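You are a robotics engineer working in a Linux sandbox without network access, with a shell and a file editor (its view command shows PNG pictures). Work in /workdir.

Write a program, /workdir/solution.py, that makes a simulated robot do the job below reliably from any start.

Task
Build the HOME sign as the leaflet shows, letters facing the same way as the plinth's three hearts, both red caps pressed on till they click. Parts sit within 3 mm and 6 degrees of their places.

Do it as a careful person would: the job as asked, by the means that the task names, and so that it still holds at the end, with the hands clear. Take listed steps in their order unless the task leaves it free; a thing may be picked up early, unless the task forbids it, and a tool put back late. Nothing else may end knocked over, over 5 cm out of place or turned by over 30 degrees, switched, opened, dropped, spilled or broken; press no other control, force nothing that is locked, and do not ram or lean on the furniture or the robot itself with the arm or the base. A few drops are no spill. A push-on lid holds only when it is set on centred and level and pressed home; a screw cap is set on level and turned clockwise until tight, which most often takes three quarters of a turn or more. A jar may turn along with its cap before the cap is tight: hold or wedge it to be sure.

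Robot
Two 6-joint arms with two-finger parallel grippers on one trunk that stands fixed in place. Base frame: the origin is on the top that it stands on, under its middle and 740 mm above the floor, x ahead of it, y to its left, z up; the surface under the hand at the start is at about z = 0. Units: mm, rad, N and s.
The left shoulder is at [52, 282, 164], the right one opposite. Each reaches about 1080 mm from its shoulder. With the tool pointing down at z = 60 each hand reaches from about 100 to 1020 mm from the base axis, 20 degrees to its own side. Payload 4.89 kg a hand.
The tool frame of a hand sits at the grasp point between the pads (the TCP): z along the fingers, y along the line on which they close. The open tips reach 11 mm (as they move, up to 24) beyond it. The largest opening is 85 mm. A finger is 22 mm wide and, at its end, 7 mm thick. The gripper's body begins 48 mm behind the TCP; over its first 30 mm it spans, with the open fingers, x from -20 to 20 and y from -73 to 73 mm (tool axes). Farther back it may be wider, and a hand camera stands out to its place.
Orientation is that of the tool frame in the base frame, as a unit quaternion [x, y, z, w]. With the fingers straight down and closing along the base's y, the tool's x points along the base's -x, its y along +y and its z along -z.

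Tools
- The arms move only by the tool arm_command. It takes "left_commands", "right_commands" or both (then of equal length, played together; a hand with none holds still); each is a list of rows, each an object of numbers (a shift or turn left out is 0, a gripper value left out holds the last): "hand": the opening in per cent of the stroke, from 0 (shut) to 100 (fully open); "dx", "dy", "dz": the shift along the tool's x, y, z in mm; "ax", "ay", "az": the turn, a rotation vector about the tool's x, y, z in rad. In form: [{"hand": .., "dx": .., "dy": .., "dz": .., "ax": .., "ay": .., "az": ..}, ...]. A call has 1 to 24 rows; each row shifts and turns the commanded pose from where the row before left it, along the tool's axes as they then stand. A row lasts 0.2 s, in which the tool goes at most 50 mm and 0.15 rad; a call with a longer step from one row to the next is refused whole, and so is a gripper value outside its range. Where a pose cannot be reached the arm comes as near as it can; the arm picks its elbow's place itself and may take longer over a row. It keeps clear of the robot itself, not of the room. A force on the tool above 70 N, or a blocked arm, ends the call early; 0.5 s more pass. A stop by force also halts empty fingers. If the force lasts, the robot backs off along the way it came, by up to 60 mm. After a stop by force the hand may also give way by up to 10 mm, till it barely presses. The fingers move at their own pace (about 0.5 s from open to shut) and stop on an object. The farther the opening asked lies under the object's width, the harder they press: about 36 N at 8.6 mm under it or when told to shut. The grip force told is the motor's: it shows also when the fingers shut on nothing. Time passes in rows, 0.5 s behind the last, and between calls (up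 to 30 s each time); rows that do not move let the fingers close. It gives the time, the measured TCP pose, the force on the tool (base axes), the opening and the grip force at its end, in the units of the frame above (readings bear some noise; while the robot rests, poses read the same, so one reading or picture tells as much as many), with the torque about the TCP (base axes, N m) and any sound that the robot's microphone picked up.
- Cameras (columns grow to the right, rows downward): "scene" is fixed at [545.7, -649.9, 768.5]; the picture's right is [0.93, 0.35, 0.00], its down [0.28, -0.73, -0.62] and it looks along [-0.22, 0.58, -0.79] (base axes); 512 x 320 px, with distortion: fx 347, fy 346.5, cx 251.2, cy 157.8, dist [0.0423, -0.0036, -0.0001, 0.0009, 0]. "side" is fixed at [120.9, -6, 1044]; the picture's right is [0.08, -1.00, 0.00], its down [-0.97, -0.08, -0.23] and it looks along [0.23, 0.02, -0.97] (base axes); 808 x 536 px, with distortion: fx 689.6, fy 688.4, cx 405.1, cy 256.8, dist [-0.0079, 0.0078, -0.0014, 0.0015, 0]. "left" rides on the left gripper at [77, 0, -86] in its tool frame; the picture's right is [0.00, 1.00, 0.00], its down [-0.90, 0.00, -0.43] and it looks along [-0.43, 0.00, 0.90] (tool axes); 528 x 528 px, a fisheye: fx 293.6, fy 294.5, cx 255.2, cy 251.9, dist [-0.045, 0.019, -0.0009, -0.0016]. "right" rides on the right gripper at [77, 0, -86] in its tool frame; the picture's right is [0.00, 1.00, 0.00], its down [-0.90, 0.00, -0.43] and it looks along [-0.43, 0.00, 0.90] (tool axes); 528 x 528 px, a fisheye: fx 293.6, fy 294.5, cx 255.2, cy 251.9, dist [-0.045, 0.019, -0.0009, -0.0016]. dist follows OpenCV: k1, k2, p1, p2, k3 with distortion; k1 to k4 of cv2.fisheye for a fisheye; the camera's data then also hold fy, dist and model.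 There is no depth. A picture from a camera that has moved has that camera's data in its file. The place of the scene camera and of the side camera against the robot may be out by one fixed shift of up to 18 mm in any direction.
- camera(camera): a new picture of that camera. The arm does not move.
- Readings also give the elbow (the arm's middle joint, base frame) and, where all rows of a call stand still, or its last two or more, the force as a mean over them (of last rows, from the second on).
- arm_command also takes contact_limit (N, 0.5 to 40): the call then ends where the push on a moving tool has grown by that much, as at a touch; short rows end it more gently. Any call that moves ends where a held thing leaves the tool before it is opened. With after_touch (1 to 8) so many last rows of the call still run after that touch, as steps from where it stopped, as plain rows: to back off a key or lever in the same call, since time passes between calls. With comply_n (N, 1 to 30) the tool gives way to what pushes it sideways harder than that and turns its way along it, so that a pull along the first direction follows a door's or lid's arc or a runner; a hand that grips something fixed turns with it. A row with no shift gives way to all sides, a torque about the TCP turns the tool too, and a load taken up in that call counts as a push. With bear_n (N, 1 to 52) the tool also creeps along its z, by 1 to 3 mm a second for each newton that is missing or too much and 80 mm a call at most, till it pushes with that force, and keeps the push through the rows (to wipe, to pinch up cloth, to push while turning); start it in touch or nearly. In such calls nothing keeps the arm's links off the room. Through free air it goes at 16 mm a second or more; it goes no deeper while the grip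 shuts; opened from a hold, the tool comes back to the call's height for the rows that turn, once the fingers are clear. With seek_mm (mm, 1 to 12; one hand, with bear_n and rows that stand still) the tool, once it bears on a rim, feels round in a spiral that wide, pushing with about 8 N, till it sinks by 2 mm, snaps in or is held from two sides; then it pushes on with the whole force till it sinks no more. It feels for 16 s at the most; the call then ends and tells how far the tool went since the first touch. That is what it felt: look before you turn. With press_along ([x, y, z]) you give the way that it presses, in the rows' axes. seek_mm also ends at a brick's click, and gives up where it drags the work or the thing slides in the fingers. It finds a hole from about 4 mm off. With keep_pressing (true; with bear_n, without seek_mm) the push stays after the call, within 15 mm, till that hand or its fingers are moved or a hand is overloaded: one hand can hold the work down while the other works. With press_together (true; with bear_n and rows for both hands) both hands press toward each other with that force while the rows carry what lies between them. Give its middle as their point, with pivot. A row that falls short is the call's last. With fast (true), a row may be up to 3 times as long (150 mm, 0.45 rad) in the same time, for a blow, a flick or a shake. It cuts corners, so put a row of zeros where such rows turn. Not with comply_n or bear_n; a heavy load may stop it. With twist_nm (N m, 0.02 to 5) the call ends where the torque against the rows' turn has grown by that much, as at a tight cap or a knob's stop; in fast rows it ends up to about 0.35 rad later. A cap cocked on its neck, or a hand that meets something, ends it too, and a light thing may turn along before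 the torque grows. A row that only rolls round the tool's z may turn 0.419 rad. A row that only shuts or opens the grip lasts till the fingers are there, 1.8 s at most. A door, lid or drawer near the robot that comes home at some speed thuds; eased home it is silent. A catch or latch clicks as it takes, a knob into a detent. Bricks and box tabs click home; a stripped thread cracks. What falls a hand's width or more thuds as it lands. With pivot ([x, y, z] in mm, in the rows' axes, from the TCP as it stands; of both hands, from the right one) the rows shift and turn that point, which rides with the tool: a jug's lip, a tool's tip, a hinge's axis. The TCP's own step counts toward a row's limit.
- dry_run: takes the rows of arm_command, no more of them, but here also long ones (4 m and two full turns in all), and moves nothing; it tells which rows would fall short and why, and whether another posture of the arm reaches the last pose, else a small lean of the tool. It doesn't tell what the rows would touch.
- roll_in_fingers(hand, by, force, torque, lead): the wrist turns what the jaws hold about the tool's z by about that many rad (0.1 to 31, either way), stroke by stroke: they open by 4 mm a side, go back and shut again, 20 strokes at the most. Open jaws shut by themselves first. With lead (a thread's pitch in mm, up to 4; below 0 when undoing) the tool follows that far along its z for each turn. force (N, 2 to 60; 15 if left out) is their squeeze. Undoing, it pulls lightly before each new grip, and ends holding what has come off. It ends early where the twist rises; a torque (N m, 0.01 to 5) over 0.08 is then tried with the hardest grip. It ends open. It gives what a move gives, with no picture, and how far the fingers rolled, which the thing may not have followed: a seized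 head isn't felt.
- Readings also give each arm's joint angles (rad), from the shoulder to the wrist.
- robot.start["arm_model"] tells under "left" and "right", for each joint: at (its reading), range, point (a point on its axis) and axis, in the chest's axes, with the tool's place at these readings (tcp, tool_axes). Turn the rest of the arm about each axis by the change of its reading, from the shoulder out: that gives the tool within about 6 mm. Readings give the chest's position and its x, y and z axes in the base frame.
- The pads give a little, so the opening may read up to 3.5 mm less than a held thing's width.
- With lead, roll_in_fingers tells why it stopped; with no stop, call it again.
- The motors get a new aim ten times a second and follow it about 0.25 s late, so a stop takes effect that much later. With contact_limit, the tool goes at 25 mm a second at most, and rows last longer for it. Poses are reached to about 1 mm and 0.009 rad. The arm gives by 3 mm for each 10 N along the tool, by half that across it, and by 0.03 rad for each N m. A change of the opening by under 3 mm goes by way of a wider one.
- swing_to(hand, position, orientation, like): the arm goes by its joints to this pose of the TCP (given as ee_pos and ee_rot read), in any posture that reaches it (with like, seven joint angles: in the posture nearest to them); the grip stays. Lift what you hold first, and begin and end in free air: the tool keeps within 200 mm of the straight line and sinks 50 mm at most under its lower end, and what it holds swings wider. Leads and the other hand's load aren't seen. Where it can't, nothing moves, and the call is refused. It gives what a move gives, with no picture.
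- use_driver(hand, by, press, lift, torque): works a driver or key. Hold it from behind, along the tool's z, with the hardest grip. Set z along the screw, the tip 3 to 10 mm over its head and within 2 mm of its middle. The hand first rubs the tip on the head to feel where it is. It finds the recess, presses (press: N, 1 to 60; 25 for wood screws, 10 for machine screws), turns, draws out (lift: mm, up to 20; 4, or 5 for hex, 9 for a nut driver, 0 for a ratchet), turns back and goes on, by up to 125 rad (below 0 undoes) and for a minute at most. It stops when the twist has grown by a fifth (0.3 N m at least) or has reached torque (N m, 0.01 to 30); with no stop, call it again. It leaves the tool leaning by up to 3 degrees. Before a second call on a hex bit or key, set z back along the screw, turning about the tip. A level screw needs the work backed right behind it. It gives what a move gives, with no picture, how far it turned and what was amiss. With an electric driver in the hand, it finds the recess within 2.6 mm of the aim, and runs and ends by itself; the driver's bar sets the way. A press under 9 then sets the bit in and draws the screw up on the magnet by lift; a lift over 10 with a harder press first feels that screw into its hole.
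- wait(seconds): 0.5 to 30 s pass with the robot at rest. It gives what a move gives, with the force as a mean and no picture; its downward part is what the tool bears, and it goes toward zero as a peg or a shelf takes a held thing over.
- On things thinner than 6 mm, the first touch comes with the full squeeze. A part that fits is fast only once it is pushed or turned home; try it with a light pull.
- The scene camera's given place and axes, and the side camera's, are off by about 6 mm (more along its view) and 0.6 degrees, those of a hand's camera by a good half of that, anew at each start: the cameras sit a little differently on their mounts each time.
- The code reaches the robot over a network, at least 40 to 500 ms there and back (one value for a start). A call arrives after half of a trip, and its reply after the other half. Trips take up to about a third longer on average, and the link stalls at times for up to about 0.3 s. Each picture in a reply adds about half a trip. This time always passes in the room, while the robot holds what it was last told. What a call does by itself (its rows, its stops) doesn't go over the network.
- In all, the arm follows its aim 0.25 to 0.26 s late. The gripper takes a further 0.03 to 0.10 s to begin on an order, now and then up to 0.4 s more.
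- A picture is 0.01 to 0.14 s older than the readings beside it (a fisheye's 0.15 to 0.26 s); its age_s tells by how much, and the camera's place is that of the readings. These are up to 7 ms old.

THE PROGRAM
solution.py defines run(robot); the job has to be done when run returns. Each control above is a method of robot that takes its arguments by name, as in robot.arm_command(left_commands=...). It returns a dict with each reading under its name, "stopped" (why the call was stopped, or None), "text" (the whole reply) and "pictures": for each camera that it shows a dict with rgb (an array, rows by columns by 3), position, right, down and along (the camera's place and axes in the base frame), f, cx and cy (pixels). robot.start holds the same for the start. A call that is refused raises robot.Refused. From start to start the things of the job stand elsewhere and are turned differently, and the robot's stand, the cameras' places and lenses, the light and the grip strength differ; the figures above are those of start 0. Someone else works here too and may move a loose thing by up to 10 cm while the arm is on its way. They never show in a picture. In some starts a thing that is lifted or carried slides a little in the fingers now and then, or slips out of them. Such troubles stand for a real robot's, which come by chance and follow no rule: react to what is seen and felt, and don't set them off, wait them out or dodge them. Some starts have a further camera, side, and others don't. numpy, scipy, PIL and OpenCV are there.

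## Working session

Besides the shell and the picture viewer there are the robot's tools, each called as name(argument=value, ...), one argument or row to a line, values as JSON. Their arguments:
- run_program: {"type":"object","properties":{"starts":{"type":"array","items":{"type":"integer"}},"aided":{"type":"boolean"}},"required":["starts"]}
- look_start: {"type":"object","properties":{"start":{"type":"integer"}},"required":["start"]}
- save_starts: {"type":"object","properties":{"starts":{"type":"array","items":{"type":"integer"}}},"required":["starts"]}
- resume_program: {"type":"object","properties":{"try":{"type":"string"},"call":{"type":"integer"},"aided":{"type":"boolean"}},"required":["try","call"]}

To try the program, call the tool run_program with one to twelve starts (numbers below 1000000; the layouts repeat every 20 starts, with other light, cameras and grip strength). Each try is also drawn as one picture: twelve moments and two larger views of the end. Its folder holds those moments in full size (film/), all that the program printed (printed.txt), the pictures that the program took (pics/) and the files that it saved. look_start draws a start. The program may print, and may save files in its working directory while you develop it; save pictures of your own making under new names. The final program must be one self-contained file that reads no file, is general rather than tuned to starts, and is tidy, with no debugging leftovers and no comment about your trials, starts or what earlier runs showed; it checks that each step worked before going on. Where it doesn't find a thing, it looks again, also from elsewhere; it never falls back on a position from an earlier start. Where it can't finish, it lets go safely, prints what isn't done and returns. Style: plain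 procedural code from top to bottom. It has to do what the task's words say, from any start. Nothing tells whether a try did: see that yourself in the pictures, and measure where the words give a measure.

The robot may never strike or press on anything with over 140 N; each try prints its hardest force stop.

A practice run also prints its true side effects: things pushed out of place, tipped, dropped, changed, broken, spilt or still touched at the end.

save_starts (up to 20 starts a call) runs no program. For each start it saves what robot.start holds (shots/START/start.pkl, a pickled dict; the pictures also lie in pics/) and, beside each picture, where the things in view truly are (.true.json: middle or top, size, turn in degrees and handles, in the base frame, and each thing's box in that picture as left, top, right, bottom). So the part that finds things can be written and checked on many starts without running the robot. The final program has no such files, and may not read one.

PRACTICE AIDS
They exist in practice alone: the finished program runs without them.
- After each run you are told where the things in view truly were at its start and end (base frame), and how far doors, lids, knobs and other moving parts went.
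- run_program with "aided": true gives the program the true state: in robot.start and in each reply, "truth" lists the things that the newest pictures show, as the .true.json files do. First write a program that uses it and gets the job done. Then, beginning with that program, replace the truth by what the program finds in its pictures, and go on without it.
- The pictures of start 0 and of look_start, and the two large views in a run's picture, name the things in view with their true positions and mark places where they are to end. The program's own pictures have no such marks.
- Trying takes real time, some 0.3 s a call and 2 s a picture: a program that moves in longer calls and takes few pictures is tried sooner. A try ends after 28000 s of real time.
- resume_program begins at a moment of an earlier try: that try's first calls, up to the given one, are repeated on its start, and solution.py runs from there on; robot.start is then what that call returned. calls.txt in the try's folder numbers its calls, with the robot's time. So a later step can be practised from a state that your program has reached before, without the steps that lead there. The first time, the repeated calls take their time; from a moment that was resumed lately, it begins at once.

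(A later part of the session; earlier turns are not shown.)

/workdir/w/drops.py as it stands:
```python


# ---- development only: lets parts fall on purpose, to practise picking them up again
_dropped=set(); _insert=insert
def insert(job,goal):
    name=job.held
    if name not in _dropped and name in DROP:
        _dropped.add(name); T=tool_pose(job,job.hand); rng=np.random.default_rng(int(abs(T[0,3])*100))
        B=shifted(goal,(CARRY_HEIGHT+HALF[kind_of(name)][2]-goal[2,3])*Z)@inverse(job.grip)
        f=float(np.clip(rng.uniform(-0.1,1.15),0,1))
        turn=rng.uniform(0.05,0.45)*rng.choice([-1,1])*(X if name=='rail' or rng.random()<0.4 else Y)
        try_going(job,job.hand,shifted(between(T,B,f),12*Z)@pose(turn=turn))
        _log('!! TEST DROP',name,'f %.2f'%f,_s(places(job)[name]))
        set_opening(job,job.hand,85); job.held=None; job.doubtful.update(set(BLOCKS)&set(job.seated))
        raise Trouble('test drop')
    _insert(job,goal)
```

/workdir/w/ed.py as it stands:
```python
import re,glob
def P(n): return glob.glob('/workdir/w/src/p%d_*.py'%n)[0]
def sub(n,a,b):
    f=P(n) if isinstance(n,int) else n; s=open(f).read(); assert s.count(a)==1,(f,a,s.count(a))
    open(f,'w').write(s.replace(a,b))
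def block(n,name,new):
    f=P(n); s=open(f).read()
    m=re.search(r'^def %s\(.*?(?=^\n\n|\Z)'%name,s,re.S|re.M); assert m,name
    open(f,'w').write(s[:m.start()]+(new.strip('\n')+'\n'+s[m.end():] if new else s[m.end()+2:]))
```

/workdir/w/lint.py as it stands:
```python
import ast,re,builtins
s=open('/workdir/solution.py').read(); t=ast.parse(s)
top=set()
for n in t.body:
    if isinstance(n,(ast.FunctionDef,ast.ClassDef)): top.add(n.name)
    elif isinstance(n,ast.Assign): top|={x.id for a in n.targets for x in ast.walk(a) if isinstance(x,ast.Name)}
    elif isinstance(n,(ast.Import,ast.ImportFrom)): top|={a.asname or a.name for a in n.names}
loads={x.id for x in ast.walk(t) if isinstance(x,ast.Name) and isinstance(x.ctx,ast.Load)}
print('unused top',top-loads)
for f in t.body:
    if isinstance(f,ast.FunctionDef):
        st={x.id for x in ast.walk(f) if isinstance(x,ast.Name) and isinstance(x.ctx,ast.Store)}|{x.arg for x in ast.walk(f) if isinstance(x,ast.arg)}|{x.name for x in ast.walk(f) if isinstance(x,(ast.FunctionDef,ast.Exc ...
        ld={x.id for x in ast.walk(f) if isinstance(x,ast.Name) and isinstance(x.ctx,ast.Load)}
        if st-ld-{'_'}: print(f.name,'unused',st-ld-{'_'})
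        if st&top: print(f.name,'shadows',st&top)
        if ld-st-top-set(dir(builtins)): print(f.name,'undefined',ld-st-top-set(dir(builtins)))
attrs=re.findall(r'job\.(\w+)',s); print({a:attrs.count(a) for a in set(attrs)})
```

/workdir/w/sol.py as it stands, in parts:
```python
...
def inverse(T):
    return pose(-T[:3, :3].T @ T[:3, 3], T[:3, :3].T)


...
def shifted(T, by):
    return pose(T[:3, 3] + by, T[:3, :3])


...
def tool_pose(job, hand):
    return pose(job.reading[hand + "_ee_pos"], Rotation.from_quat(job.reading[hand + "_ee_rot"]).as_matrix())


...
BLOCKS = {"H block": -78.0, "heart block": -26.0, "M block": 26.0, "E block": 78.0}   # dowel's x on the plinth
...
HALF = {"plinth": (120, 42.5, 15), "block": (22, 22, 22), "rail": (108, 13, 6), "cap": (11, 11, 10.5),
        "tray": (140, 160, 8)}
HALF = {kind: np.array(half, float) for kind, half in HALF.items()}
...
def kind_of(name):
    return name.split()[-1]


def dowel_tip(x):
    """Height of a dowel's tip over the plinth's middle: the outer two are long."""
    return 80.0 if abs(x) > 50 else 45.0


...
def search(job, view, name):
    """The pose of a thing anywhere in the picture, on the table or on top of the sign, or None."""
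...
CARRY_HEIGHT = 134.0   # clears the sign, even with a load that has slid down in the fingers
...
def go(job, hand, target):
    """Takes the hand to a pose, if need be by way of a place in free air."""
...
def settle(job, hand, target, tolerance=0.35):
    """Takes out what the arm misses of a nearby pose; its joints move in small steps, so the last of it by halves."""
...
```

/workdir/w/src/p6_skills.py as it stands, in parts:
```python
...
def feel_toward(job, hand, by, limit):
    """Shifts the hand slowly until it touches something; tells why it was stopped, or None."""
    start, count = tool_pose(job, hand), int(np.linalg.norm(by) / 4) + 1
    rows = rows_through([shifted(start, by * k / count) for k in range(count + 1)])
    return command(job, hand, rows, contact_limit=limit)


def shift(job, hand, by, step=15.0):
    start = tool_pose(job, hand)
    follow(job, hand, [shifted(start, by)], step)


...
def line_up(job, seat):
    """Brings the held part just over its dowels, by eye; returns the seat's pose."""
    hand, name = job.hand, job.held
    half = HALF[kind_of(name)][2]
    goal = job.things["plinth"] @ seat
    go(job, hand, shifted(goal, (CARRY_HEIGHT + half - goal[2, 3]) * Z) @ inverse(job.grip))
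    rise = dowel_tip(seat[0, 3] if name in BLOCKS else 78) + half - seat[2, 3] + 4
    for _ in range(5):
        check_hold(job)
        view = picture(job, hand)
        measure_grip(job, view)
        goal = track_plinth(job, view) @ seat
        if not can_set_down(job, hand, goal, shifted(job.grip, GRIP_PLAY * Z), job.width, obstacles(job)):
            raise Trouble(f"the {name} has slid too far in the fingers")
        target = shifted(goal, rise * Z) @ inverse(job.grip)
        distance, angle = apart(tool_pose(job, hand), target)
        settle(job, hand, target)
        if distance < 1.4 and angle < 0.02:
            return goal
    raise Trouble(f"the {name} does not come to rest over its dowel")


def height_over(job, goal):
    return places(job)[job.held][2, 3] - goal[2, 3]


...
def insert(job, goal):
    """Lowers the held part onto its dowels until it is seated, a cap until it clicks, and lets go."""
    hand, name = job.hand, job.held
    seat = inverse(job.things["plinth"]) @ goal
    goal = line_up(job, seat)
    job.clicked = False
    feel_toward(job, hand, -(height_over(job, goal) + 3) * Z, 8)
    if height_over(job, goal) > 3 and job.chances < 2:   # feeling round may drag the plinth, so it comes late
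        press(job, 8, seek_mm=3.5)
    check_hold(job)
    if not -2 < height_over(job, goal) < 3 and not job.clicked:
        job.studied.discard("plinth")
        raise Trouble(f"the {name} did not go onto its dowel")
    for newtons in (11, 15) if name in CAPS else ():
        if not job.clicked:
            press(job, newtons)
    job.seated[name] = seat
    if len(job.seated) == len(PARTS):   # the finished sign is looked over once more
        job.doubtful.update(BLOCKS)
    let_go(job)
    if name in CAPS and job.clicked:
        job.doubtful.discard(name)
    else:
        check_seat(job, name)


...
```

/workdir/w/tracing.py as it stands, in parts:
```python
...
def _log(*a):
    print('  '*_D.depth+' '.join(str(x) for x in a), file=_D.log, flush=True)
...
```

```bash
cd /workdir/w; cat > t30.py <<'EOF'
import glob,re,collections,numpy as np
N=collections.Counter(); 
for f in sorted(glob.glob('/workdir/runs/0*/log.txt')):
    if int(f.split('/')[-2][:3])<16: continue
    L=open(f).read().split('\n'); name=None
    for i,l in enumerate(L):
        m=re.search(r'> pick  (.*?) plan',l)
        if m: name=m[1]
        if l.strip().startswith('height over') and 'cmd' in L[i+1] and 'contact_limit' in L[i+1] and 'settle' in L[i-1]:
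            kind=name.split()[-1]; N[kind]+=1
            h=float(L[i+2].split()[-1]) if 'height' in L[i+2] else None
            if h is None or h>3:
                N[kind,'miss']+=1
                pic=[k for k in L[i-4:i] if 'picture' in k][-1]; p=np.array([float(x) for x in re.search(r'T\((.*?)\|',pic)[1].split()])
                e0=np.array([float(x) for x in re.search(r'from \[(.*?)\]',L[i-1])[1].split()]); e1=np.array([float(x) for x in re.search(r'to \[(.*?)\]',L[i-1])[1].split()])
                q=np.array([float(x) for x in re.search(r'pos \[(.*?)\]',L[i+1])[1].split()])
                g=[k for k in L[i-4:i] if 'grip' in k][-1]
                print(f.split('/')[-2],name,'h',h,'off at start',e1[:2],'at touch',(q-(p-e0))[:2].round(1),re.search(r'grip (\[.*?\] tilt\(y\) \S+)',g)[1],re.search(r'plinth T.*?(\{.*?colour)',g)[1][:-9])
print(N)
EOF
python3 t30.py
```

```text
016_start60 first cap h 7.22 off at start [ 0.23 -0.11] at touch [-0.2  0.2] [-0.18 -0.14 15.79] tilt(y) -0.2 {'shown': 0.32, 'edges': 0.86
017_start102 M block h 28.92 off at start [-0.05  0.09] at touch [ 0.4 -0.5] [ 0.65 -0.62 16.23] tilt(y) 0.9 {'shown': 0.4, 'edges': 0.91
017_start105 rail h 20.69 off at start [-0.2   0.12] at touch [ 1.3 -0.1] [-1.29  0.85 21.89] tilt(y) 0.1 {'shown': 0.3, 'edges': 0.98
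017_start109 E block h 63.35 off at start [-0.23  0.11] at touch [0.7 0.4] [ 0.03 -0.02 16.01] tilt(y) 0.6 {'shown': 0.36, 'edges': 0.92
018_start137 rail h 3.42 off at start [0.07 0.16] at touch [0.6 0.9] [ 0.51 -0.15 20.01] tilt(y) 0.4 {'shown': 0.3, 'edges': 0.93
019_start140 first cap h 7.48 off at start [0.16 0.18] at touch [-0.2  0.5] [-0.46  0.02 15.31] tilt(y) -0.2 {'shown': 0.35, 'edges': 0.66
019_start141 second cap h 7.2 off at start [ 0.06 -0.13] at touch [0.5 0.6] [-0.22  0.33 15.32] tilt(y) -0.3 {'shown': 0.45, 'edges': 0.87
021_start165 rail h 20.99 off at start [ 0.05 -0.05] at touch [-0.8  0. ] [ 1.81  0.42 20.88] tilt(y) -0.0 {'shown': 0.31, 'edges': 1.0
024_start187 rail h 20.95 off at start [-0.39  0.15] at touch [-1.3  0.4] [29.96  0.02 26.29] tilt(y) 1.1 {'shown': 0.34, 'edges': 0.96
Counter({'block': 154, 'cap': 64, 'rail': 37, ('rail', 'miss'): 4, ('cap', 'miss'): 3, ('block', 'miss'): 2})
```

```bash
cd /workdir; grep -c "rail has moved" runs/0[12]*/log.txt | grep -v ":0"; grep -c "rail has moved" runs/02[02]*/printed.txt | grep -v ":0"; cat runs/02[02]*/printed.txt | sed 's/[0-9.-]\+/N/g' | cut -c1-110 | sort | uniq -c | sort -rn
```

```text
runs/013_start50/log.txt:14
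runs/020_start148/printed.txt:1
     24 the sign is built
      9 the right hand did not arrive: stopped in row N (right hand): the held thing left the tool; the commanded pose
      7 the left hand did not arrive: stopped in row N (left hand): the held thing left the tool; the commanded pose i
      4 the rail did not go onto its dowel
      3 the second cap did not go onto its dowel
      2 the fingers met something on their way to the second cap
      1 the right camera's views of the plinth do not agree
      1 the rail has moved
      1 the plinth has moved
      1 the left hand was stopped: stopped in row N (left hand): the held thing left the tool; the commanded pose is n
      1 the heart block is not where it was
      1 the heart block did not go onto its dowel
      1 the first cap did not go onto its dowel
      1 the M block is not where it was
      1 the E block did not go onto its dowel
```

```bash
cd /workdir/w; cat > e.py <<'EOF'
from ed import *
sub(6,'''    half = HALF[kind_of(name)][2]
    goal = job.things["plinth"] @ seat
    go(job, hand, shifted(goal, (CARRY_HEIGHT + half - goal[2, 3]) * Z) @ inverse(job.grip))
    rise = dowel_tip(seat[0, 3] if name in BLOCKS else 78) + half - seat[2, 3] + 4
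''','''    rise = dowel_tip(seat[0, 3] if name in BLOCKS else 78) + HALF[kind_of(name)][2] - seat[2, 3] + 4
''')
sub(6,'''    goal = line_up(job, seat)
    job.clicked = False
    feel_toward(job, hand, -(height_over(job, goal) + 3) * Z, 8)
    if height_over''','''    go(job, hand, shifted(goal, (CARRY_HEIGHT + HALF[kind_of(name)][2] - goal[2, 3]) * Z) @ inverse(job.grip))
    for tries_left in (1, 0):
        goal = line_up(job, seat)
        job.clicked, start = False, height_over(job, goal)
        feel_toward(job, hand, -(start + 3) * Z, 8)
        if height_over(job, goal) <= 3 or job.clicked or not tries_left:
            break
        shift(job, hand, (start - height_over(job, goal) + 4) * Z)
    if height_over''')
EOF
python3 e.py; sed -n '/^def line_up/,/^def sits/p' src/p6_skills.py
```

```text
def line_up(job, seat):
    """Brings the held part just over its dowels, by eye; returns the seat's pose."""
    hand, name = job.hand, job.held
    rise = dowel_tip(seat[0, 3] if name in BLOCKS else 78) + HALF[kind_of(name)][2] - seat[2, 3] + 4
    for _ in range(5):
        check_hold(job)
        view = picture(job, hand)
        measure_grip(job, view)
        goal = track_plinth(job, view) @ seat
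        if not can_set_down(job, hand, goal, shifted(job.grip, GRIP_PLAY * Z), job.width, obstacles(job)):
            raise Trouble(f"the {name} has slid too far in the fingers")
        target = shifted(goal, rise * Z) @ inverse(job.grip)
        distance, angle = apart(tool_pose(job, hand), target)
        settle(job, hand, target)
        if distance < 1.4 and angle < 0.02:
            return goal
    raise Trouble(f"the {name} does not come to rest over its dowel")


def height_over(job, goal):
    return places(job)[job.held][2, 3] - goal[2, 3]


def press(job, newtons, **options):
    """Pushes straight down."""
    down = -tool_pose(job, job.hand)[2, :3]
    command(job, job.hand, [{"dx": 0.0}] * 8, bear_n=newtons, press_along=down.tolist(), **options)


def insert(job, goal):
    """Lowers the held part onto its dowels until it is seated, a cap until it clicks, and lets go."""
    hand, name = job.hand, job.held
    seat = inverse(job.things["plinth"]) @ goal
    go(job, hand, shifted(goal, (CARRY_HEIGHT + HALF[kind_of(name)][2] - goal[2, 3]) * Z) @ inverse(job.grip))
    for tries_left in (1, 0):
        goal = line_up(job, seat)
        job.clicked, start = False, height_over(job, goal)
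        feel_toward(job, hand, -(start + 3) * Z, 8)
        if height_over(job, goal) <= 3 or job.clicked or not tries_left:
            break
        shift(job, hand, (start - height_over(job, goal) + 4) * Z)
    if height_over(job, goal) > 3 and job.chances < 2:   # feeling round may drag the plinth, so it comes late
        press(job, 8, seek_mm=3.5)
    check_hold(job)
    if not -2 < height_over(job, goal) < 3 and not job.clicked:
        job.studied.discard("plinth")
        raise Trouble(f"the {name} did not go onto its dowel")
    for newtons in (11, 15) if name in CAPS else ():
        if not job.clicked:
            press(job, newtons)
    job.seated[name] = seat
    if len(job.seated) == len(PARTS):   # the finished sign is looked over once more
        job.doubtful.update(BLOCKS)
    let_go(job)
    if name in CAPS and job.clicked:
        job.doubtful.discard(name)
    else:
        check_seat(job, name)


def sits(name, T, goal):
```

```bash
cd /workdir; cat w/build.py; cat > w/miss.py <<'EOF'

_line_up=line_up; _seen=set()
def line_up(job,seat):
    r=_line_up(job,seat)
    if job.held not in _seen:
        _seen.add(job.held); _log('  test: offset'); settle(job,job.hand,shifted(tool_pose(job,job.hand),2.6*(X if len(_seen)%2 else Y)))
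    return r
EOF
python3 w/build.py extra=miss.py
```

```text
import glob,sys
src=''.join(open(f).read() for f in sorted(glob.glob('/workdir/w/src/p*.py')))
if 'final' not in sys.argv: src+=open('/workdir/w/tracing.py').read()
for a in sys.argv[1:]:
    if a.startswith('drop='): src+='\nDROP=%s\n'%a[5:]+open('/workdir/w/drops.py').read()
    if a.startswith('extra='): src+='\n'+open('/workdir/w/'+a[6:]).read()
compile(src,'solution.py','exec')
open('/workdir/solution.py','w').write(src); print(len(src.split('\n')),'lines')
1819 lines
```

run_program(
  starts=[192],
  aided=true,
)

```text
start 192: the program ran to its end; ended at 834 s after 556 calls; force stops 0; side effects: none; picture: runs/025_start192/film.png
truly, at the start (base frame, mm): sign plinth middle [191.0, -100.0, 50.0], turned 121.0 degrees; black letter block middle [372.0, 323.0, 27.0], turned 153.0 degrees; white letter block middle [377.0, 240.0, 27.0], turned 60.0 degrees; blue letter block middle [416.0, -10.0, 22.0], turned 145.0 degrees; purple letter block middle [299.0, 288.0, 27.0], turned -96.0 degrees; sign rail middle [310.0, -395.0, 19.0], turned -90.0 degrees; red dowel cap middle [361.0, -328.0, 15.0], turned 165.0 degrees; red dowel cap middle [357.0, -125.0, 10.0], turned -51.0 degrees; sign leaflet middle [588.0, -105.0, 133.0], turned -90.0 degrees; letter tray middle [298.0, 223.0, 8.0], turned -86.0 degrees; rail tray middle [300.0, -395.0, 8.0], turned -90.0 degrees
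truly, at the end (base frame, mm): sign plinth middle [191.0, -100.0, 50.0], turned 121.0 degrees; black letter block middle [231.0, -167.0, 56.0], turned 121.0 degrees; white letter block middle [205.0, -122.0, 56.0], turned 121.0 degrees; blue letter block middle [177.0, -77.0, 56.0], turned 121.0 degrees; purple letter block middle [150.0, -34.0, 56.0], turned 121.0 degrees; sign rail middle [191.0, -100.0, 84.0], turned -59.0 degrees; red dowel cap middle [150.0, -33.0, 101.0], turned 175.0 degrees; red dowel cap middle [231.0, -167.0, 101.0], turned -62.0 degrees; sign leaflet middle [588.0, -105.0, 133.0], turned -90.0 degrees; rail tray middle [300.0, -395.0, 8.0], turned -90.0 degrees
the sign is built
```

```bash
cd /workdir; grep -n "> pick\|TROUBLE\|heard\|test:\|TOUCH\|> line_up" runs/025_start192/log.txt | cut -c1-170
```

```text
54:  > pick  H block plan(left T(372.1 322.5 42.7|y62.5 t0.2) w44 gap8 grip[-0.   -0.   15.23]) {'chances': 4} @94
61:  > line_up  T(-78.0 0.0 37.0|y-0.0 t0.0)  @106
68:    test: offset
71:     cmd left 18 {'contact_limit': 8} stop: stopped in row 3 (left hand): TOUCH pos [ 233.4 -167.2  136.6] F [0.4 0.6 0.2] w 44.2 t 196.6
74:  > line_up  T(-78.0 0.0 37.0|y-0.0 t0.0)  @123
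82:     cmd left 18 {'contact_limit': 8} stop: stopped in row 18 (left hand): TOUCH pos [ 230.8 -166.8   71.3] F [-0.8 -0.5  0.6] w 44.2 t 212.3
99:  > pick  heart block plan(left T(376.8 239.5 42.7|y60.1 t0.1) w44 gap8 grip[ 0.    0.   15.23]) {'chances': 4} @150
106:  > line_up  T(-26.0 0.0 37.0|y-0.0 t0.0)  @164
113:    test: offset
116:     cmd left 10 {'contact_limit': 8} stop: stopped in row 3 (left hand): TOUCH pos [ 204.8 -119.9  101.2] F [ 0.3 -0.3  0.9] w 44.1 t 276.4
119:  > line_up  T(-26.0 0.0 37.0|y-0.0 t0.0)  @180
127:     cmd left 10 {'contact_limit': 8} stop: stopped in row 10 (left hand): TOUCH pos [ 205.7 -122.7   71.7] F [-0.2  0.6  0.1] w 44.1 t 292.9
148:  > pick  M block plan(left T(416.1 -10.8 37.6|y145.5 t0.1) w44 gap8 grip[ 0.    0.   15.23]) {'chances': 0} @218
158:     cmd left 11 {'contact_limit': 4} stop: stopped in row 11 (left hand): TOUCH pos [400.1 -40.6  37.7] F [0.7 0.4 1.6] w 44.0 t 373.1
171:  > pick  M block plan(left T(399.7 -41.1 37.6|y0.0 t0.2) w44 gap8 grip[ 0.    0.   15.23]) {'chances': 4} @255
178:  > line_up  T(26.0 -0.0 37.0|y-0.0 t0.0)  @267
185:    test: offset
188:     cmd left 10 {'contact_limit': 8} stop: stopped in row 3 (left hand): TOUCH pos [181.4 -77.5 102. ] F [ 0.8 -0.2  1.2] w 43.7 t 452.8
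191:  > line_up  T(26.0 -0.0 37.0|y-0.0 t0.0)  @288
199:     cmd left 10 {'contact_limit': 8} stop: stopped in row 10 (left hand): TOUCH pos [177.4 -77.6  72.1] F [ 0.9 -0.8  0.4] w 43.7 t 464.8
216:  > pick  E block plan(left T(298.3 287.2 42.9|y-95.9 t0.0) w44 gap8 grip[ 0.    0.   15.23]) {'chances': 4} @313
223:  > line_up  T(78.0 0.0 37.0|y0.0 t0.0)  @324
230:    test: offset
233:     cmd left 18 {'contact_limit': 8} stop: stopped in row 3 (left hand): TOUCH pos [151.  -30.5 136.9] F [-1.  -0.2  0.5] w 44.0 t 522.6
236:  > line_up  T(78.0 0.0 37.0|y0.0 t0.0)  @338
244:     cmd left 18 {'contact_limit': 8} stop: stopped in row 18 (left hand): TOUCH pos [150.9 -33.2  72.3] F [-0.6  0.2 -0.4] w 44.0 t 537.6
268:  > pick  rail plan(right T(310.2 -380.7 38.9|y90.0 t0.4) w26 gap8 grip[-15.     0.    20.07]) {'chances': 4} @372
275:  > line_up  T(0.0 0.0 65.0|y0.0 t0.0)  @385
282:    test: offset
285:     cmd right 7 {'contact_limit': 8} stop: stopped in row 3 (right hand): TOUCH pos [186.6 -88.4 124.1] F [ 0.4 -0.1  0. ] w 25.8 t 613.1
288:  > line_up  T(0.0 0.0 65.0|y0.0 t0.0)  @401
296:     cmd right 7 {'contact_limit': 8} stop: stopped in row 7 (right hand): TOUCH pos [183.9 -87.8 103.2] F [0.2 0.1 0.2] w 25.8 t 624.6
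312:  > pick  first cap plan(right T(361.2 -328.8 31.8|y24.6 t0.1) w22 gap8 grip[-0.   -0.   16.23]) {'chances': 4} @426
319:  > line_up  T(78.0 0.0 82.3|y90.0 t0.0)  @442
326:    test: offset
329:     cmd right 4 {'contact_limit': 8} stop: stopped in row 3 (right hand): TOUCH pos [151.  -30.2 124.2] F [-0.5 -0.4 -0.2] w 20.9 t 692.0
332:  > line_up  T(78.0 0.0 82.3|y90.0 t0.0)  @456
340:     cmd right 4 {'contact_limit': 8} stop: stopped in row 4 (right hand): TOUCH pos [150.4 -33.  116.6] F [ 1.  -0.8  0.1] w 20.9 t 703.1
344:     cmd right 8 {'bear_n': 11} stop:  pos [150.  -33.1 115.3] F [-2.  -3.1 11.3] w 20.9 t 705.4 heard: snap
356:  > pick  second cap plan(right T(392.6 -84.6 26.9|y-26.2 t3.9) w22 gap8 grip[ 0.    0.   16.23]) {'chances': 4} @488
363:  > line_up  T(-78.0 -0.0 82.3|y30.0 t0.0)  @503
370:    test: offset
373:     cmd right 4 {'contact_limit': 8} stop: stopped in row 3 (right hand): TOUCH pos [ 234.9 -167.6  125.4] F [ 0.9  0.7 -0.6] w 21.7 t 791.4
376:  > line_up  T(-78.0 -0.0 82.3|y30.0 t0.0)  @521
384:     cmd right 4 {'contact_limit': 8} stop: stopped in row 4 (right hand): TOUCH pos [ 232.6 -167.1  117.6] F [-0.9  0.8  2.3] w 21.7 t 807.2
388:     cmd right 8 {'bear_n': 11} stop:  pos [ 232.2 -167.3  116.1] F [-1.3 -0.8 10.1] w 21.2 t 809.4 heard: snap
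```

```bash
cd /workdir; python3 w/build.py final; python3 w/lint.py; awk 'length>120' solution.py | wc -l; cp solution.py w/final_026.py; rm -rf w/src_026; cp -r w/src w/src_026
```

```text
1718 lines
unused top {'run'}
{'white': 3, 'robot': 7, 'arm': 6, 'doubtful': 8, 'width': 7, 'reading': 10, 'studied': 10, 'grip': 14, 'chances': 5, 'seated': 16, 'hand': 44, 'mount': 7, 'missed': 4, 'ups': 2, 'calibrated': 6, 'views': 3, 'things': 46, 'heading': 2, 'clicked': 10, 'proofread': 2, 'held': 27}
0
```

run_program(
  starts=[193,194,195,196,197,198,199,200,201,202,203,204],
)

```text
start 193: the program ran to its end; ended at 1081 s after 1333 calls; force stops 0; side effects: none; picture: runs/026_start193/film.png
truly, at the start (base frame, mm): sign plinth middle [376.0, -133.0, 50.0], turned 153.0 degrees; black letter block middle [455.0, 245.0, 27.0], turned 174.0 degrees; white letter block middle [383.0, 226.0, 27.0], turned 90.0 degrees; blue letter block middle [257.0, 112.0, 27.0], turned -19.0 degrees; purple letter block middle [286.0, 224.0, 27.0], turned 169.0 degrees; sign rail middle [411.0, -365.0, 18.0], turned -143.0 degrees; red dowel cap middle [209.0, -134.0, 10.0], turned 136.0 degrees; red dowel cap middle [179.0, -399.0, 10.0], turned 7.0 degrees; sign leaflet middle [638.0, -105.0, 133.0], turned -90.0 degrees; rail tray middle [359.0, -393.0, 8.0], turned -92.0 degrees; letter tray middle [339.0, 235.0, 8.0], turned -78.0 degrees
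truly, at the end (base frame, mm): sign plinth middle [376.0, -133.0, 50.0], turned 153.0 degrees; black letter block middle [445.0, -168.0, 56.0], turned 153.0 degrees; white letter block middle [398.0, -145.0, 56.0], turned 153.0 degrees; blue letter block middle [352.0, -122.0, 56.0], turned 153.0 degrees; purple letter block middle [307.0, -98.0, 56.0], turned 153.0 degrees; sign rail middle [376.0, -133.0, 84.0], turned 153.0 degrees; red dowel cap middle [445.0, -169.0, 101.0], turned 136.0 degrees; red dowel cap middle [178.0, -397.0, 10.0], turned 2.0 degrees; rail tray middle [359.0, -393.0, 8.0], turned -92.0 degrees
the rail has moved
the right hand did not arrive: it fell short
the right hand did not arrive: it fell short
there is no free spot for the second cap
the right hand did not arrive: it fell short
the right hand has no free way to [ 345. -150.  300.]
there is no free spot for the second cap
the right hand did not arrive: it fell short
the right hand has no free way to [ 345. -150.  300.]
there is no free spot for the second cap
the right hand did not arrive: it fell short
the right hand has no free way to [ 345. -150.  300.]
there is no free spot for the second cap
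the right hand did not arrive: it fell short
the right hand has no free way to [ 345. -150.  300.]
there is no free spot for the second cap
the right hand did not arrive: it fell short
the right hand has no free way to [ 345. -150.  300.]
there is no free spot for the second cap
the right hand did not arrive: it fell short
the right hand has no free way to [ 345. -150.  300.]
there is no free spot for the second cap
the right hand did not arrive: it fell short
the right hand has no free way to [ 345. -150.  300.]
there is no free spot for the second cap
the right hand did not arrive: it fell short
the right hand has no free way to [ 345. -150.  300.]
there is no free spot for the second cap
the right hand did not arrive: it fell short
the right hand has no free way to [ 345. -150.  300.]
there is no free spot for the second cap
the right hand has no free way to [ 345. -150.  300.]
not done: second cap not in place

start 194: the program ran to its end; ended at 588 s after 391 calls; force stops 0; side effects: none; picture: runs/026_start194/film.png
truly, at the start (base frame, mm): sign plinth middle [265.0, -105.0, 50.0], turned -90.0 degrees; black letter block middle [160.0, -89.0, 22.0], turned 107.0 degrees; white letter block middle [429.0, -99.0, 22.0], turned 1.0 degrees; blue letter block middle [145.0, -2.0, 22.0], turned 82.0 degrees; purple letter block middle [262.0, 289.0, 27.0], turned 86.0 degrees; sign rail middle [322.0, -400.0, 19.0], turned -90.0 degrees; red dowel cap middle [187.0, -215.0, 10.0], turned -7.0 degrees; red dowel cap middle [282.0, -507.0, 15.0], turned -160.0 degrees; sign leaflet middle [588.0, -105.0, 133.0], turned -90.0 degrees; rail tray middle [312.0, -400.0, 8.0], turned -90.0 degrees; letter tray middle [276.0, 202.0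, 8.0], turned -90.0 degrees
truly, at the end (base frame, mm): sign plinth middle [264.0, -105.0, 50.0], turned -90.0 degrees; black letter block middle [264.0, -28.0, 56.0], turned -90.0 degrees; white letter block middle [265.0, -79.0, 56.0], turned -90.0 degrees; blue letter block middle [264.0, -131.0, 56.0], turned -90.0 degrees; purple letter block middle [265.0, -184.0, 56.0], turned -90.0 degrees; sign rail middle [264.0, -105.0, 84.0], turned -90.0 degrees; red dowel cap middle [264.0, -27.0, 101.0], turned -5.0 degrees; red dowel cap middle [265.0, -183.0, 101.0], turned -171.0 degrees; sign leaflet middle [588.0, -105.0, 133.0], turned -90.0 degrees; rail tray middle [312.0, -400.0, 8.0], turned -90.0 degrees
the sign is built

start 195: the program ran to its end; ended at 695 s after 439 calls; force stops 0; side effects: none; picture: runs/026_start195/film.png
truly, at the start (base frame, mm): sign plinth middle [432.0, -4.0, 50.0], turned 114.0 degrees; black letter block middle [275.0, 124.0, 22.0], turned 146.0 degrees; white letter block middle [282.0, 337.0, 27.0], turned 86.0 degrees; blue letter block middle [157.0, 14.0, 22.0], turned 174.0 degrees; purple letter block middle [456.0, 433.0, 27.0], turned -171.0 degrees; sign rail middle [190.0, -84.0, 6.0], turned 22.0 degrees; red dowel cap middle [225.0, -247.0, 15.0], turned 29.0 degrees; red dowel cap middle [230.0, 64.0, 10.0], turned -79.0 degrees; sign leaflet middle [642.0, -7.0, 133.0], turned -89.0 degrees; letter tray middle [337.0, 325.0, 8.0], turned -85.0 degrees; rail tray middle [350.0, -295.0, 8.0], turned -90.0 degrees
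truly, at the end (base frame, mm): sign plinth middle [432.0, -5.0, 50.0], turned 114.0 degrees; black letter block middle [464.0, -76.0, 56.0], turned 114.0 degrees; white letter block middle [442.0, -29.0, 56.0], turned 114.0 degrees; blue letter block middle [422.0, 19.0, 56.0], turned 114.0 degrees; purple letter block middle [400.0, 66.0, 56.0], turned 114.0 degrees; sign rail middle [433.0, -6.0, 84.0], turned -66.0 degrees; red dowel cap middle [464.0, -77.0, 101.0], turned 34.0 degrees; red dowel cap middle [401.0, 66.0, 101.0], turned -77.0 degrees; letter tray middle [337.0, 325.0, 8.0], turned -85.0 degrees; sign leaflet middle [642.0, -7.0, 133.0], turned -89.0 degrees
the sign is built

start 196: the program ran to its end; ended at 640 s after 389 calls; force stops 0; side effects: none; picture: runs/026_start196/film.png
truly, at the start (base frame, mm): sign plinth middle [322.0, 236.0, 50.0], turned -11.0 degrees; black letter block middle [366.0, 128.0, 22.0], turned 20.0 degrees; white letter block middle [402.0, 595.0, 27.0], turned 130.0 degrees; blue letter block middle [354.0, 501.0, 27.0], turned 154.0 degrees; purple letter block middle [266.0, 577.0, 27.0], turned -89.0 degrees; sign rail middle [332.0, -158.0, 19.0], turned -120.0 degrees; red dowel cap middle [265.0, 125.0, 10.0], turned 43.0 degrees; red dowel cap middle [284.0, -30.0, 15.0], turned -2.0 degrees; letter tray middle [329.0, 512.0, 8.0], turned -86.0 degrees; rail tray middle [312.0, -128.0, 8.0], turned -116.0 degrees; sign leaflet middle [642.0, 229.0, 133.0], turned -92.0 degrees
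truly, at the end (base frame, mm): sign plinth middle [322.0, 237.0, 50.0], turned -11.0 degrees; black letter block middle [245.0, 252.0, 56.0], turned -11.0 degrees; white letter block middle [297.0, 242.0, 56.0], turned -11.0 degrees; blue letter block middle [347.0, 231.0, 56.0], turned -11.0 degrees; purple letter block middle [398.0, 222.0, 56.0], turned -11.0 degrees; sign rail middle [323.0, 237.0, 84.0], turned -11.0 degrees; red dowel cap middle [399.0, 222.0, 101.0], turned 45.0 degrees; red dowel cap middle [245.0, 252.0, 100.0], turned -9.0 degrees; sign leaflet middle [642.0, 229.0, 133.0], turned -92.0 degrees; rail tray middle [312.0, -128.0, 8.0], turned -116.0 degrees
the E block is not where it was
the sign is built

start 197: the program ran to its end; ended at 667 s after 426 calls; force stops 0; side effects: none; picture: runs/026_start197/film.png
truly, at the start (base frame, mm): sign plinth middle [243.0, -173.0, 50.0], turned -180.0 degrees; black letter block middle [336.0, 166.0, 27.0], turned -63.0 degrees; white letter block middle [447.0, -222.0, 22.0], turned -72.0 degrees; blue letter block middle [211.0, 184.0, 27.0], turned -28.0 degrees; purple letter block middle [416.0, 209.0, 27.0], turned -18.0 degrees; sign rail middle [378.0, -529.0, 16.0], turned 151.0 degrees; red dowel cap middle [431.0, -157.0, 10.0], turned -116.0 degrees; red dowel cap middle [159.0, -286.0, 10.0], turned -31.0 degrees; sign leaflet middle [646.0, -170.0, 133.0], turned -89.0 degrees; rail tray middle [344.0, -493.0, 8.0], turned -100.0 degrees; letter tray middle [331.0, 122.0, 8.0], turned -80.0 degrees
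truly, at the end (base frame, mm): sign plinth middle [243.0, -173.0, 50.0], turned -180.0 degrees; black letter block middle [321.0, -173.0, 56.0], turned -180.0 degrees; white letter block middle [269.0, -173.0, 56.0], turned -179.0 degrees; blue letter block middle [217.0, -174.0, 56.0], turned -180.0 degrees; purple letter block middle [166.0, -174.0, 56.0], turned -179.0 degrees; sign rail middle [243.0, -173.0, 84.0], turned -180.0 degrees; red dowel cap middle [321.0, -173.0, 101.0], turned -121.0 degrees; red dowel cap middle [165.0, -173.0, 101.0], turned -32.0 degrees; letter tray middle [331.0, 122.0, 8.0], turned -80.0 degrees
the sign is built

start 198: the program ran to its end; ended at 791 s after 472 calls; force stops 0; side effects: none; picture: runs/026_start198/film.png
truly, at the start (base frame, mm): sign plinth middle [315.0, -55.0, 50.0], turned -90.0 degrees; black letter block middle [450.0, 293.0, 27.0], turned -79.0 degrees; white letter block middle [200.0, -45.0, 22.0], turned -29.0 degrees; blue letter block middle [431.0, 62.0, 22.0], turned -19.0 degrees; purple letter block middle [393.0, 366.0, 27.0], turned -152.0 degrees; sign rail middle [279.0, -324.0, 11.0], turned -47.0 degrees; red dowel cap middle [456.0, -192.0, 10.0], turned 121.0 degrees; red dowel cap middle [418.0, -427.0, 15.0], turned -178.0 degrees; sign leaflet middle [632.0, -85.0, 133.0], turned -90.0 degrees; rail tray middle [336.0, -372.0, 8.0], turned -94.0 degrees; letter tray middle [328.0, 284.0, 8.0], turned -78.0 degrees
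truly, at the end (base frame, mm): sign plinth middle [315.0, -55.0, 50.0], turned -90.0 degrees; black letter block middle [316.0, 23.0, 56.0], turned -90.0 degrees; white letter block middle [315.0, -28.0, 56.0], turned -90.0 degrees; blue letter block middle [315.0, -81.0, 56.0], turned -90.0 degrees; purple letter block middle [314.0, -133.0, 56.0], turned -90.0 degrees; sign rail middle [315.0, -55.0, 84.0], turned -90.0 degrees; red dowel cap middle [315.0, 23.0, 101.0], turned 97.0 degrees; red dowel cap middle [315.0, -133.0, 101.0], turned -171.0 degrees; sign leaflet middle [632.0, -85.0, 133.0], turned -90.0 degrees; rail tray middle [336.0, -372.0, 8.0], turned -94.0 degrees
the left hand did not arrive: stopped in row 8 (left hand): the held thing left the tool; the commanded pose is now the measured one
the sign is built

start 199: the program ran to its end; ended at 745 s after 456 calls; force stops 0; side effects: none; picture: runs/026_start199/film.png
truly, at the start (base frame, mm): sign plinth middle [320.0, -18.0, 50.0], turned -89.0 degrees; black letter block middle [377.0, 214.0, 27.0], turned -88.0 degrees; white letter block middle [400.0, 289.0, 27.0], turned 85.0 degrees; blue letter block middle [480.0, 64.0, 22.0], turned -44.0 degrees; purple letter block middle [259.0, 359.0, 27.0], turned -117.0 degrees; sign rail middle [144.0, -127.0, 6.0], turned -125.0 degrees; red dowel cap middle [384.0, -395.0, 15.0], turned 20.0 degrees; red dowel cap middle [224.0, 40.0, 10.0], turned 0.0 degrees; rail tray middle [349.0, -324.0, 8.0], turned -83.0 degrees; sign leaflet middle [640.0, 65.0, 133.0], turned -90.0 degrees; letter tray middle [351.0, 306.0, 8.0], turned -89.0 degrees
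truly, at the end (base frame, mm): sign plinth middle [320.0, -18.0, 50.0], turned -89.0 degrees; black letter block middle [318.0, 60.0, 56.0], turned -88.0 degrees; white letter block middle [320.0, 9.0, 56.0], turned -89.0 degrees; blue letter block middle [321.0, -44.0, 56.0], turned -88.0 degrees; purple letter block middle [321.0, -95.0, 56.0], turned -89.0 degrees; sign rail middle [320.0, -18.0, 84.0], turned -89.0 degrees; red dowel cap middle [322.0, -96.0, 101.0], turned 21.0 degrees; red dowel cap middle [318.0, 60.0, 101.0], turned 5.0 degrees; rail tray middle [349.0, -324.0, 8.0], turned -83.0 degrees; sign leaflet middle [640.0, 65.0, 133.0], turned -90.0 degrees
the sign is built

start 200: the program ran to its end; ended at 671 s after 425 calls; force stops 0; side effects: none; picture: runs/026_start200/film.png
truly, at the start (base frame, mm): sign plinth middle [315.0, -43.0, 50.0], turned -90.0 degrees; black letter block middle [346.0, 219.0, 27.0], turned -91.0 degrees; white letter block middle [355.0, 322.0, 27.0], turned 76.0 degrees; blue letter block middle [477.0, 31.0, 22.0], turned 43.0 degrees; purple letter block middle [435.0, 158.0, 27.0], turned -37.0 degrees; sign rail middle [379.0, -346.0, 19.0], turned 37.0 degrees; red dowel cap middle [427.0, -69.0, 10.0], turned -30.0 degrees; red dowel cap middle [231.0, -95.0, 10.0], turned 62.0 degrees; sign leaflet middle [639.0, -76.0, 133.0], turned -89.0 degrees
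truly, at the end (base frame, mm): sign plinth middle [315.0, -43.0, 50.0], turned -90.0 degrees; black letter block middle [315.0, 35.0, 56.0], turned -90.0 degrees; white letter block middle [315.0, -17.0, 56.0], turned -90.0 degrees; blue letter block middle [315.0, -69.0, 56.0], turned -90.0 degrees; purple letter block middle [315.0, -121.0, 56.0], turned -91.0 degrees; sign rail middle [315.0, -42.0, 84.0], turned 90.0 degrees; red dowel cap middle [315.0, 35.0, 101.0], turned -30.0 degrees; red dowel cap middle [315.0, -121.0, 101.0], turned 69.0 degrees; sign leaflet middle [639.0, -76.0, 133.0], turned -89.0 degrees; rail tray middle [338.0, -386.0, 8.0], turned -100.0 degrees
the sign is built

start 201: the program ran to its end; ended at 735 s after 435 calls; force stops 0; side effects: none; picture: runs/026_start201/film.png
truly, at the start (base frame, mm): sign plinth middle [315.0, -105.0, 50.0], turned -90.0 degrees; black letter block middle [481.0, -136.0, 22.0], turned 18.0 degrees; white letter block middle [358.0, 102.0, 27.0], turned -161.0 degrees; blue letter block middle [216.0, -28.0, 22.0], turned -81.0 degrees; purple letter block middle [230.0, 271.0, 27.0], turned 112.0 degrees; sign rail middle [405.0, -396.0, 19.0], turned 97.0 degrees; red dowel cap middle [235.0, -332.0, 15.0], turned -74.0 degrees; red dowel cap middle [252.0, -423.0, 15.0], turned 140.0 degrees; sign leaflet middle [638.0, -105.0, 133.0], turned -90.0 degrees; letter tray middle [350.0, 185.0, 8.0], turned -90.0 degrees; rail tray middle [358.0, -392.0, 8.0], turned -93.0 degrees
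truly, at the end (base frame, mm): sign plinth middle [315.0, -105.0, 50.0], turned -90.0 degrees; black letter block middle [314.0, -27.0, 56.0], turned -90.0 degrees; white letter block middle [315.0, -79.0, 56.0], turned -90.0 degrees; blue letter block middle [315.0, -131.0, 56.0], turned -90.0 degrees; purple letter block middle [314.0, -183.0, 56.0], turned -90.0 degrees; sign rail middle [315.0, -104.0, 84.0], turned 90.0 degrees; red dowel cap middle [315.0, -27.0, 101.0], turned -67.0 degrees; red dowel cap middle [315.0, -183.0, 101.0], turned 147.0 degrees; letter tray middle [350.0, 185.0, 8.0], turned -90.0 degrees; sign leaflet middle [638.0, -105.0, 133.0], turned -90.0 degrees
the right hand did not arrive: stopped in row 8 (right hand): the held thing left the tool; the commanded pose is now the measured one
the sign is built

start 202: the program ran to its end; ended at 692 s after 473 calls; force stops 0; side effects: none; picture: runs/026_start202/film.png
truly, at the start (base frame, mm): sign plinth middle [312.0, -212.0, 50.0], turned -91.0 degrees; black letter block middle [403.0, -152.0, 22.0], turned -92.0 degrees; white letter block middle [325.0, 40.0, 27.0], turned 118.0 degrees; blue letter block middle [469.0, -100.0, 22.0], turned 102.0 degrees; purple letter block middle [326.0, 172.0, 27.0], turned -53.0 degrees; sign rail middle [368.0, -564.0, 15.0], turned -48.0 degrees; red dowel cap middle [401.0, -267.0, 10.0], turned -127.0 degrees; red dowel cap middle [189.0, -174.0, 10.0], turned 36.0 degrees; sign leaflet middle [642.0, -256.0, 133.0], turned -90.0 degrees; letter tray middle [356.0, 112.0, 8.0], turned -88.0 degrees; rail tray middle [311.0, -535.0, 8.0], turned -95.0 degrees
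truly, at the end (base frame, mm): sign plinth middle [313.0, -211.0, 50.0], turned -91.0 degrees; black letter block middle [314.0, -134.0, 56.0], turned -90.0 degrees; white letter block middle [313.0, -186.0, 56.0], turned -91.0 degrees; blue letter block middle [312.0, -237.0, 56.0], turned -91.0 degrees; purple letter block middle [312.0, -289.0, 56.0], turned -90.0 degrees; sign rail middle [312.0, -210.0, 84.0], turned -91.0 degrees; red dowel cap middle [314.0, -133.0, 101.0], turned 149.0 degrees; red dowel cap middle [312.0, -289.0, 101.0], turned 24.0 degrees; sign leaflet middle [642.0, -256.0, 133.0], turned -90.0 degrees; letter tray middle [356.0, 112.0, 8.0], turned -88.0 degrees
the first cap did not go onto its dowel
the sign is built

start 203: the program ran to its end; ended at 1507 s after 962 calls; force stops 0; side effects: none; picture: runs/026_start203/film.png
truly, at the start (base frame, mm): sign plinth middle [224.0, -92.0, 50.0], turned -4.0 degrees; black letter block middle [470.0, 63.0, 27.0], turned -71.0 degrees; white letter block middle [383.0, 244.0, 27.0], turned 27.0 degrees; blue letter block middle [402.0, 148.0, 27.0], turned 98.0 degrees; purple letter block middle [280.0, 84.0, 27.0], turned -73.0 degrees; sign rail middle [327.0, -370.0, 18.0], turned 162.0 degrees; red dowel cap middle [315.0, -198.0, 10.0], turned -85.0 degrees; red dowel cap middle [202.0, -519.0, 15.0], turned -133.0 degrees; sign leaflet middle [645.0, -125.0, 133.0], turned -90.0 degrees; letter tray middle [357.0, 167.0, 8.0], turned -90.0 degrees; rail tray middle [349.0, -426.0, 8.0], turned -95.0 degrees
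truly, at the end (base frame, mm): sign plinth middle [224.0, -92.0, 50.0], turned -4.0 degrees; black letter block middle [146.0, -86.0, 56.0], turned -5.0 degrees; white letter block middle [198.0, -90.0, 56.0], turned -4.0 degrees; blue letter block middle [249.0, -94.0, 56.0], turned -5.0 degrees; purple letter block middle [302.0, -98.0, 56.0], turned -5.0 degrees; sign rail middle [223.0, -92.0, 84.0], turned 176.0 degrees; red dowel cap middle [146.0, -86.0, 101.0], turned -105.0 degrees; red dowel cap middle [248.0, -90.0, 100.0], turned 134.0 degrees; sign leaflet middle [645.0, -125.0, 133.0], turned -90.0 degrees; rail tray middle [349.0, -426.0, 8.0], turned -95.0 degrees; letter tray middle [357.0, 167.0, 8.0], turned -90.0 degrees
the right hand did not arrive: stopped in row 13 (right hand): the held thing left the tool; the commanded pose is now the measured one
the second cap is not where it was
not to be seen: second cap
not to be seen: second cap
the second cap is not where it was
the second cap is not where it was
not to be seen: second cap
not to be seen: second cap
not to be seen: second cap
not to be seen: second cap
not done: second cap not in place

start 204: the program ran to its end; ended at 668 s after 489 calls; force stops 0; side effects: none; picture: runs/026_start204/film.png
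truly, at the start (base frame, mm): sign plinth middle [336.0, 3.0, 50.0], turned -77.0 degrees; black letter block middle [210.0, -21.0, 22.0], turned -90.0 degrees; white letter block middle [447.0, 214.0, 27.0], turned -116.0 degrees; blue letter block middle [241.0, 420.0, 27.0], turned 11.0 degrees; purple letter block middle [218.0, 348.0, 27.0], turned 88.0 degrees; sign rail middle [283.0, -310.0, 11.0], turned 90.0 degrees; red dowel cap middle [396.0, -287.0, 15.0], turned -117.0 degrees; red dowel cap middle [408.0, -349.0, 15.0], turned 8.0 degrees; sign leaflet middle [628.0, -111.0, 133.0], turned -86.0 degrees; letter tray middle [324.0, 321.0, 8.0], turned -92.0 degrees; rail tray middle [336.0, -293.0, 8.0], turned -92.0 degrees
truly, at the end (base frame, mm): sign plinth middle [336.0, 3.0, 50.0], turned -77.0 degrees; black letter block middle [318.0, 78.0, 56.0], turned -76.0 degrees; white letter block middle [330.0, 28.0, 56.0], turned -76.0 degrees; blue letter block middle [342.0, -23.0, 56.0], turned -77.0 degrees; purple letter block middle [355.0, -72.0, 56.0], turned -77.0 degrees; sign rail middle [336.0, 2.0, 84.0], turned 104.0 degrees; red dowel cap middle [318.0, 79.0, 101.0], turned -107.0 degrees; red dowel cap middle [355.0, -73.0, 101.0], turned 26.0 degrees; rail tray middle [336.0, -293.0, 8.0], turned -92.0 degrees; sign leaflet middle [628.0, -111.0, 133.0], turned -86.0 degrees
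the E block has slid too far in the fingers
the sign is built
```

```bash
cd /workdir; cmp solution.py w/final_026.py && echo same; ls runs/026_start193 runs/026_start193/film | head -30; wc -l runs/026_start193/calls.txt; sed -n '1,3p' runs/026_start193/calls.txt | cut -c1-200; grep -n "camera" runs/026_start193/calls.txt | tail -32 | cut -c1-80 | tr '\n' ';'
```

```text
same
runs/026_start193:
calls.txt
film
film.png
pics
printed.txt
solution.py

runs/026_start193/film:
00_0s.png
01_40s.png
02_75s.png
03_115s.png
04_166s.png
05_236s.png
06_370s.png
07_516s.png
08_681s.png
09_795s.png
10_928s.png
11_1081s.png
1333 runs/026_start193/calls.txt
1 2.9 s arm_command
2 4.2 s wait
3 4.5 s camera
162:162 267.2 s camera;166:166 274.9 s camera;171:171 287.9 s camera;178:178 305.1 s camera;192:192 328.7 s camera;196:196 335.7 s camera;209:209 353.5 s camera;213:213 359.4 s camera;217:217 367.1 s camera;223:223 377.1 s camera;234:234 394.1 s camera;239:239 400.9 s camera;249:249 416.7 s camera;253:253 423.2 s camera;261:261 439.4 s camera;265:265 446.8 s camera;271:271 457.1 s camera;277:277 467.3 s camera;281:281 471.9 s camera;285:285 479.2 s camera;291:291 489.8 s camera;307:307 517.5 s camera;310:310 522.2 s camera;317:317 532.7 s camera;321:321 537.7 s camera;325:325 546.7 s camera;331:331 556.4 s camera;344:344 574.4 s camera;351:351 583.3 s camera;365:365 610.0 s camera;370:370 619.5 s camera;383:383 649.2 s camera;
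```

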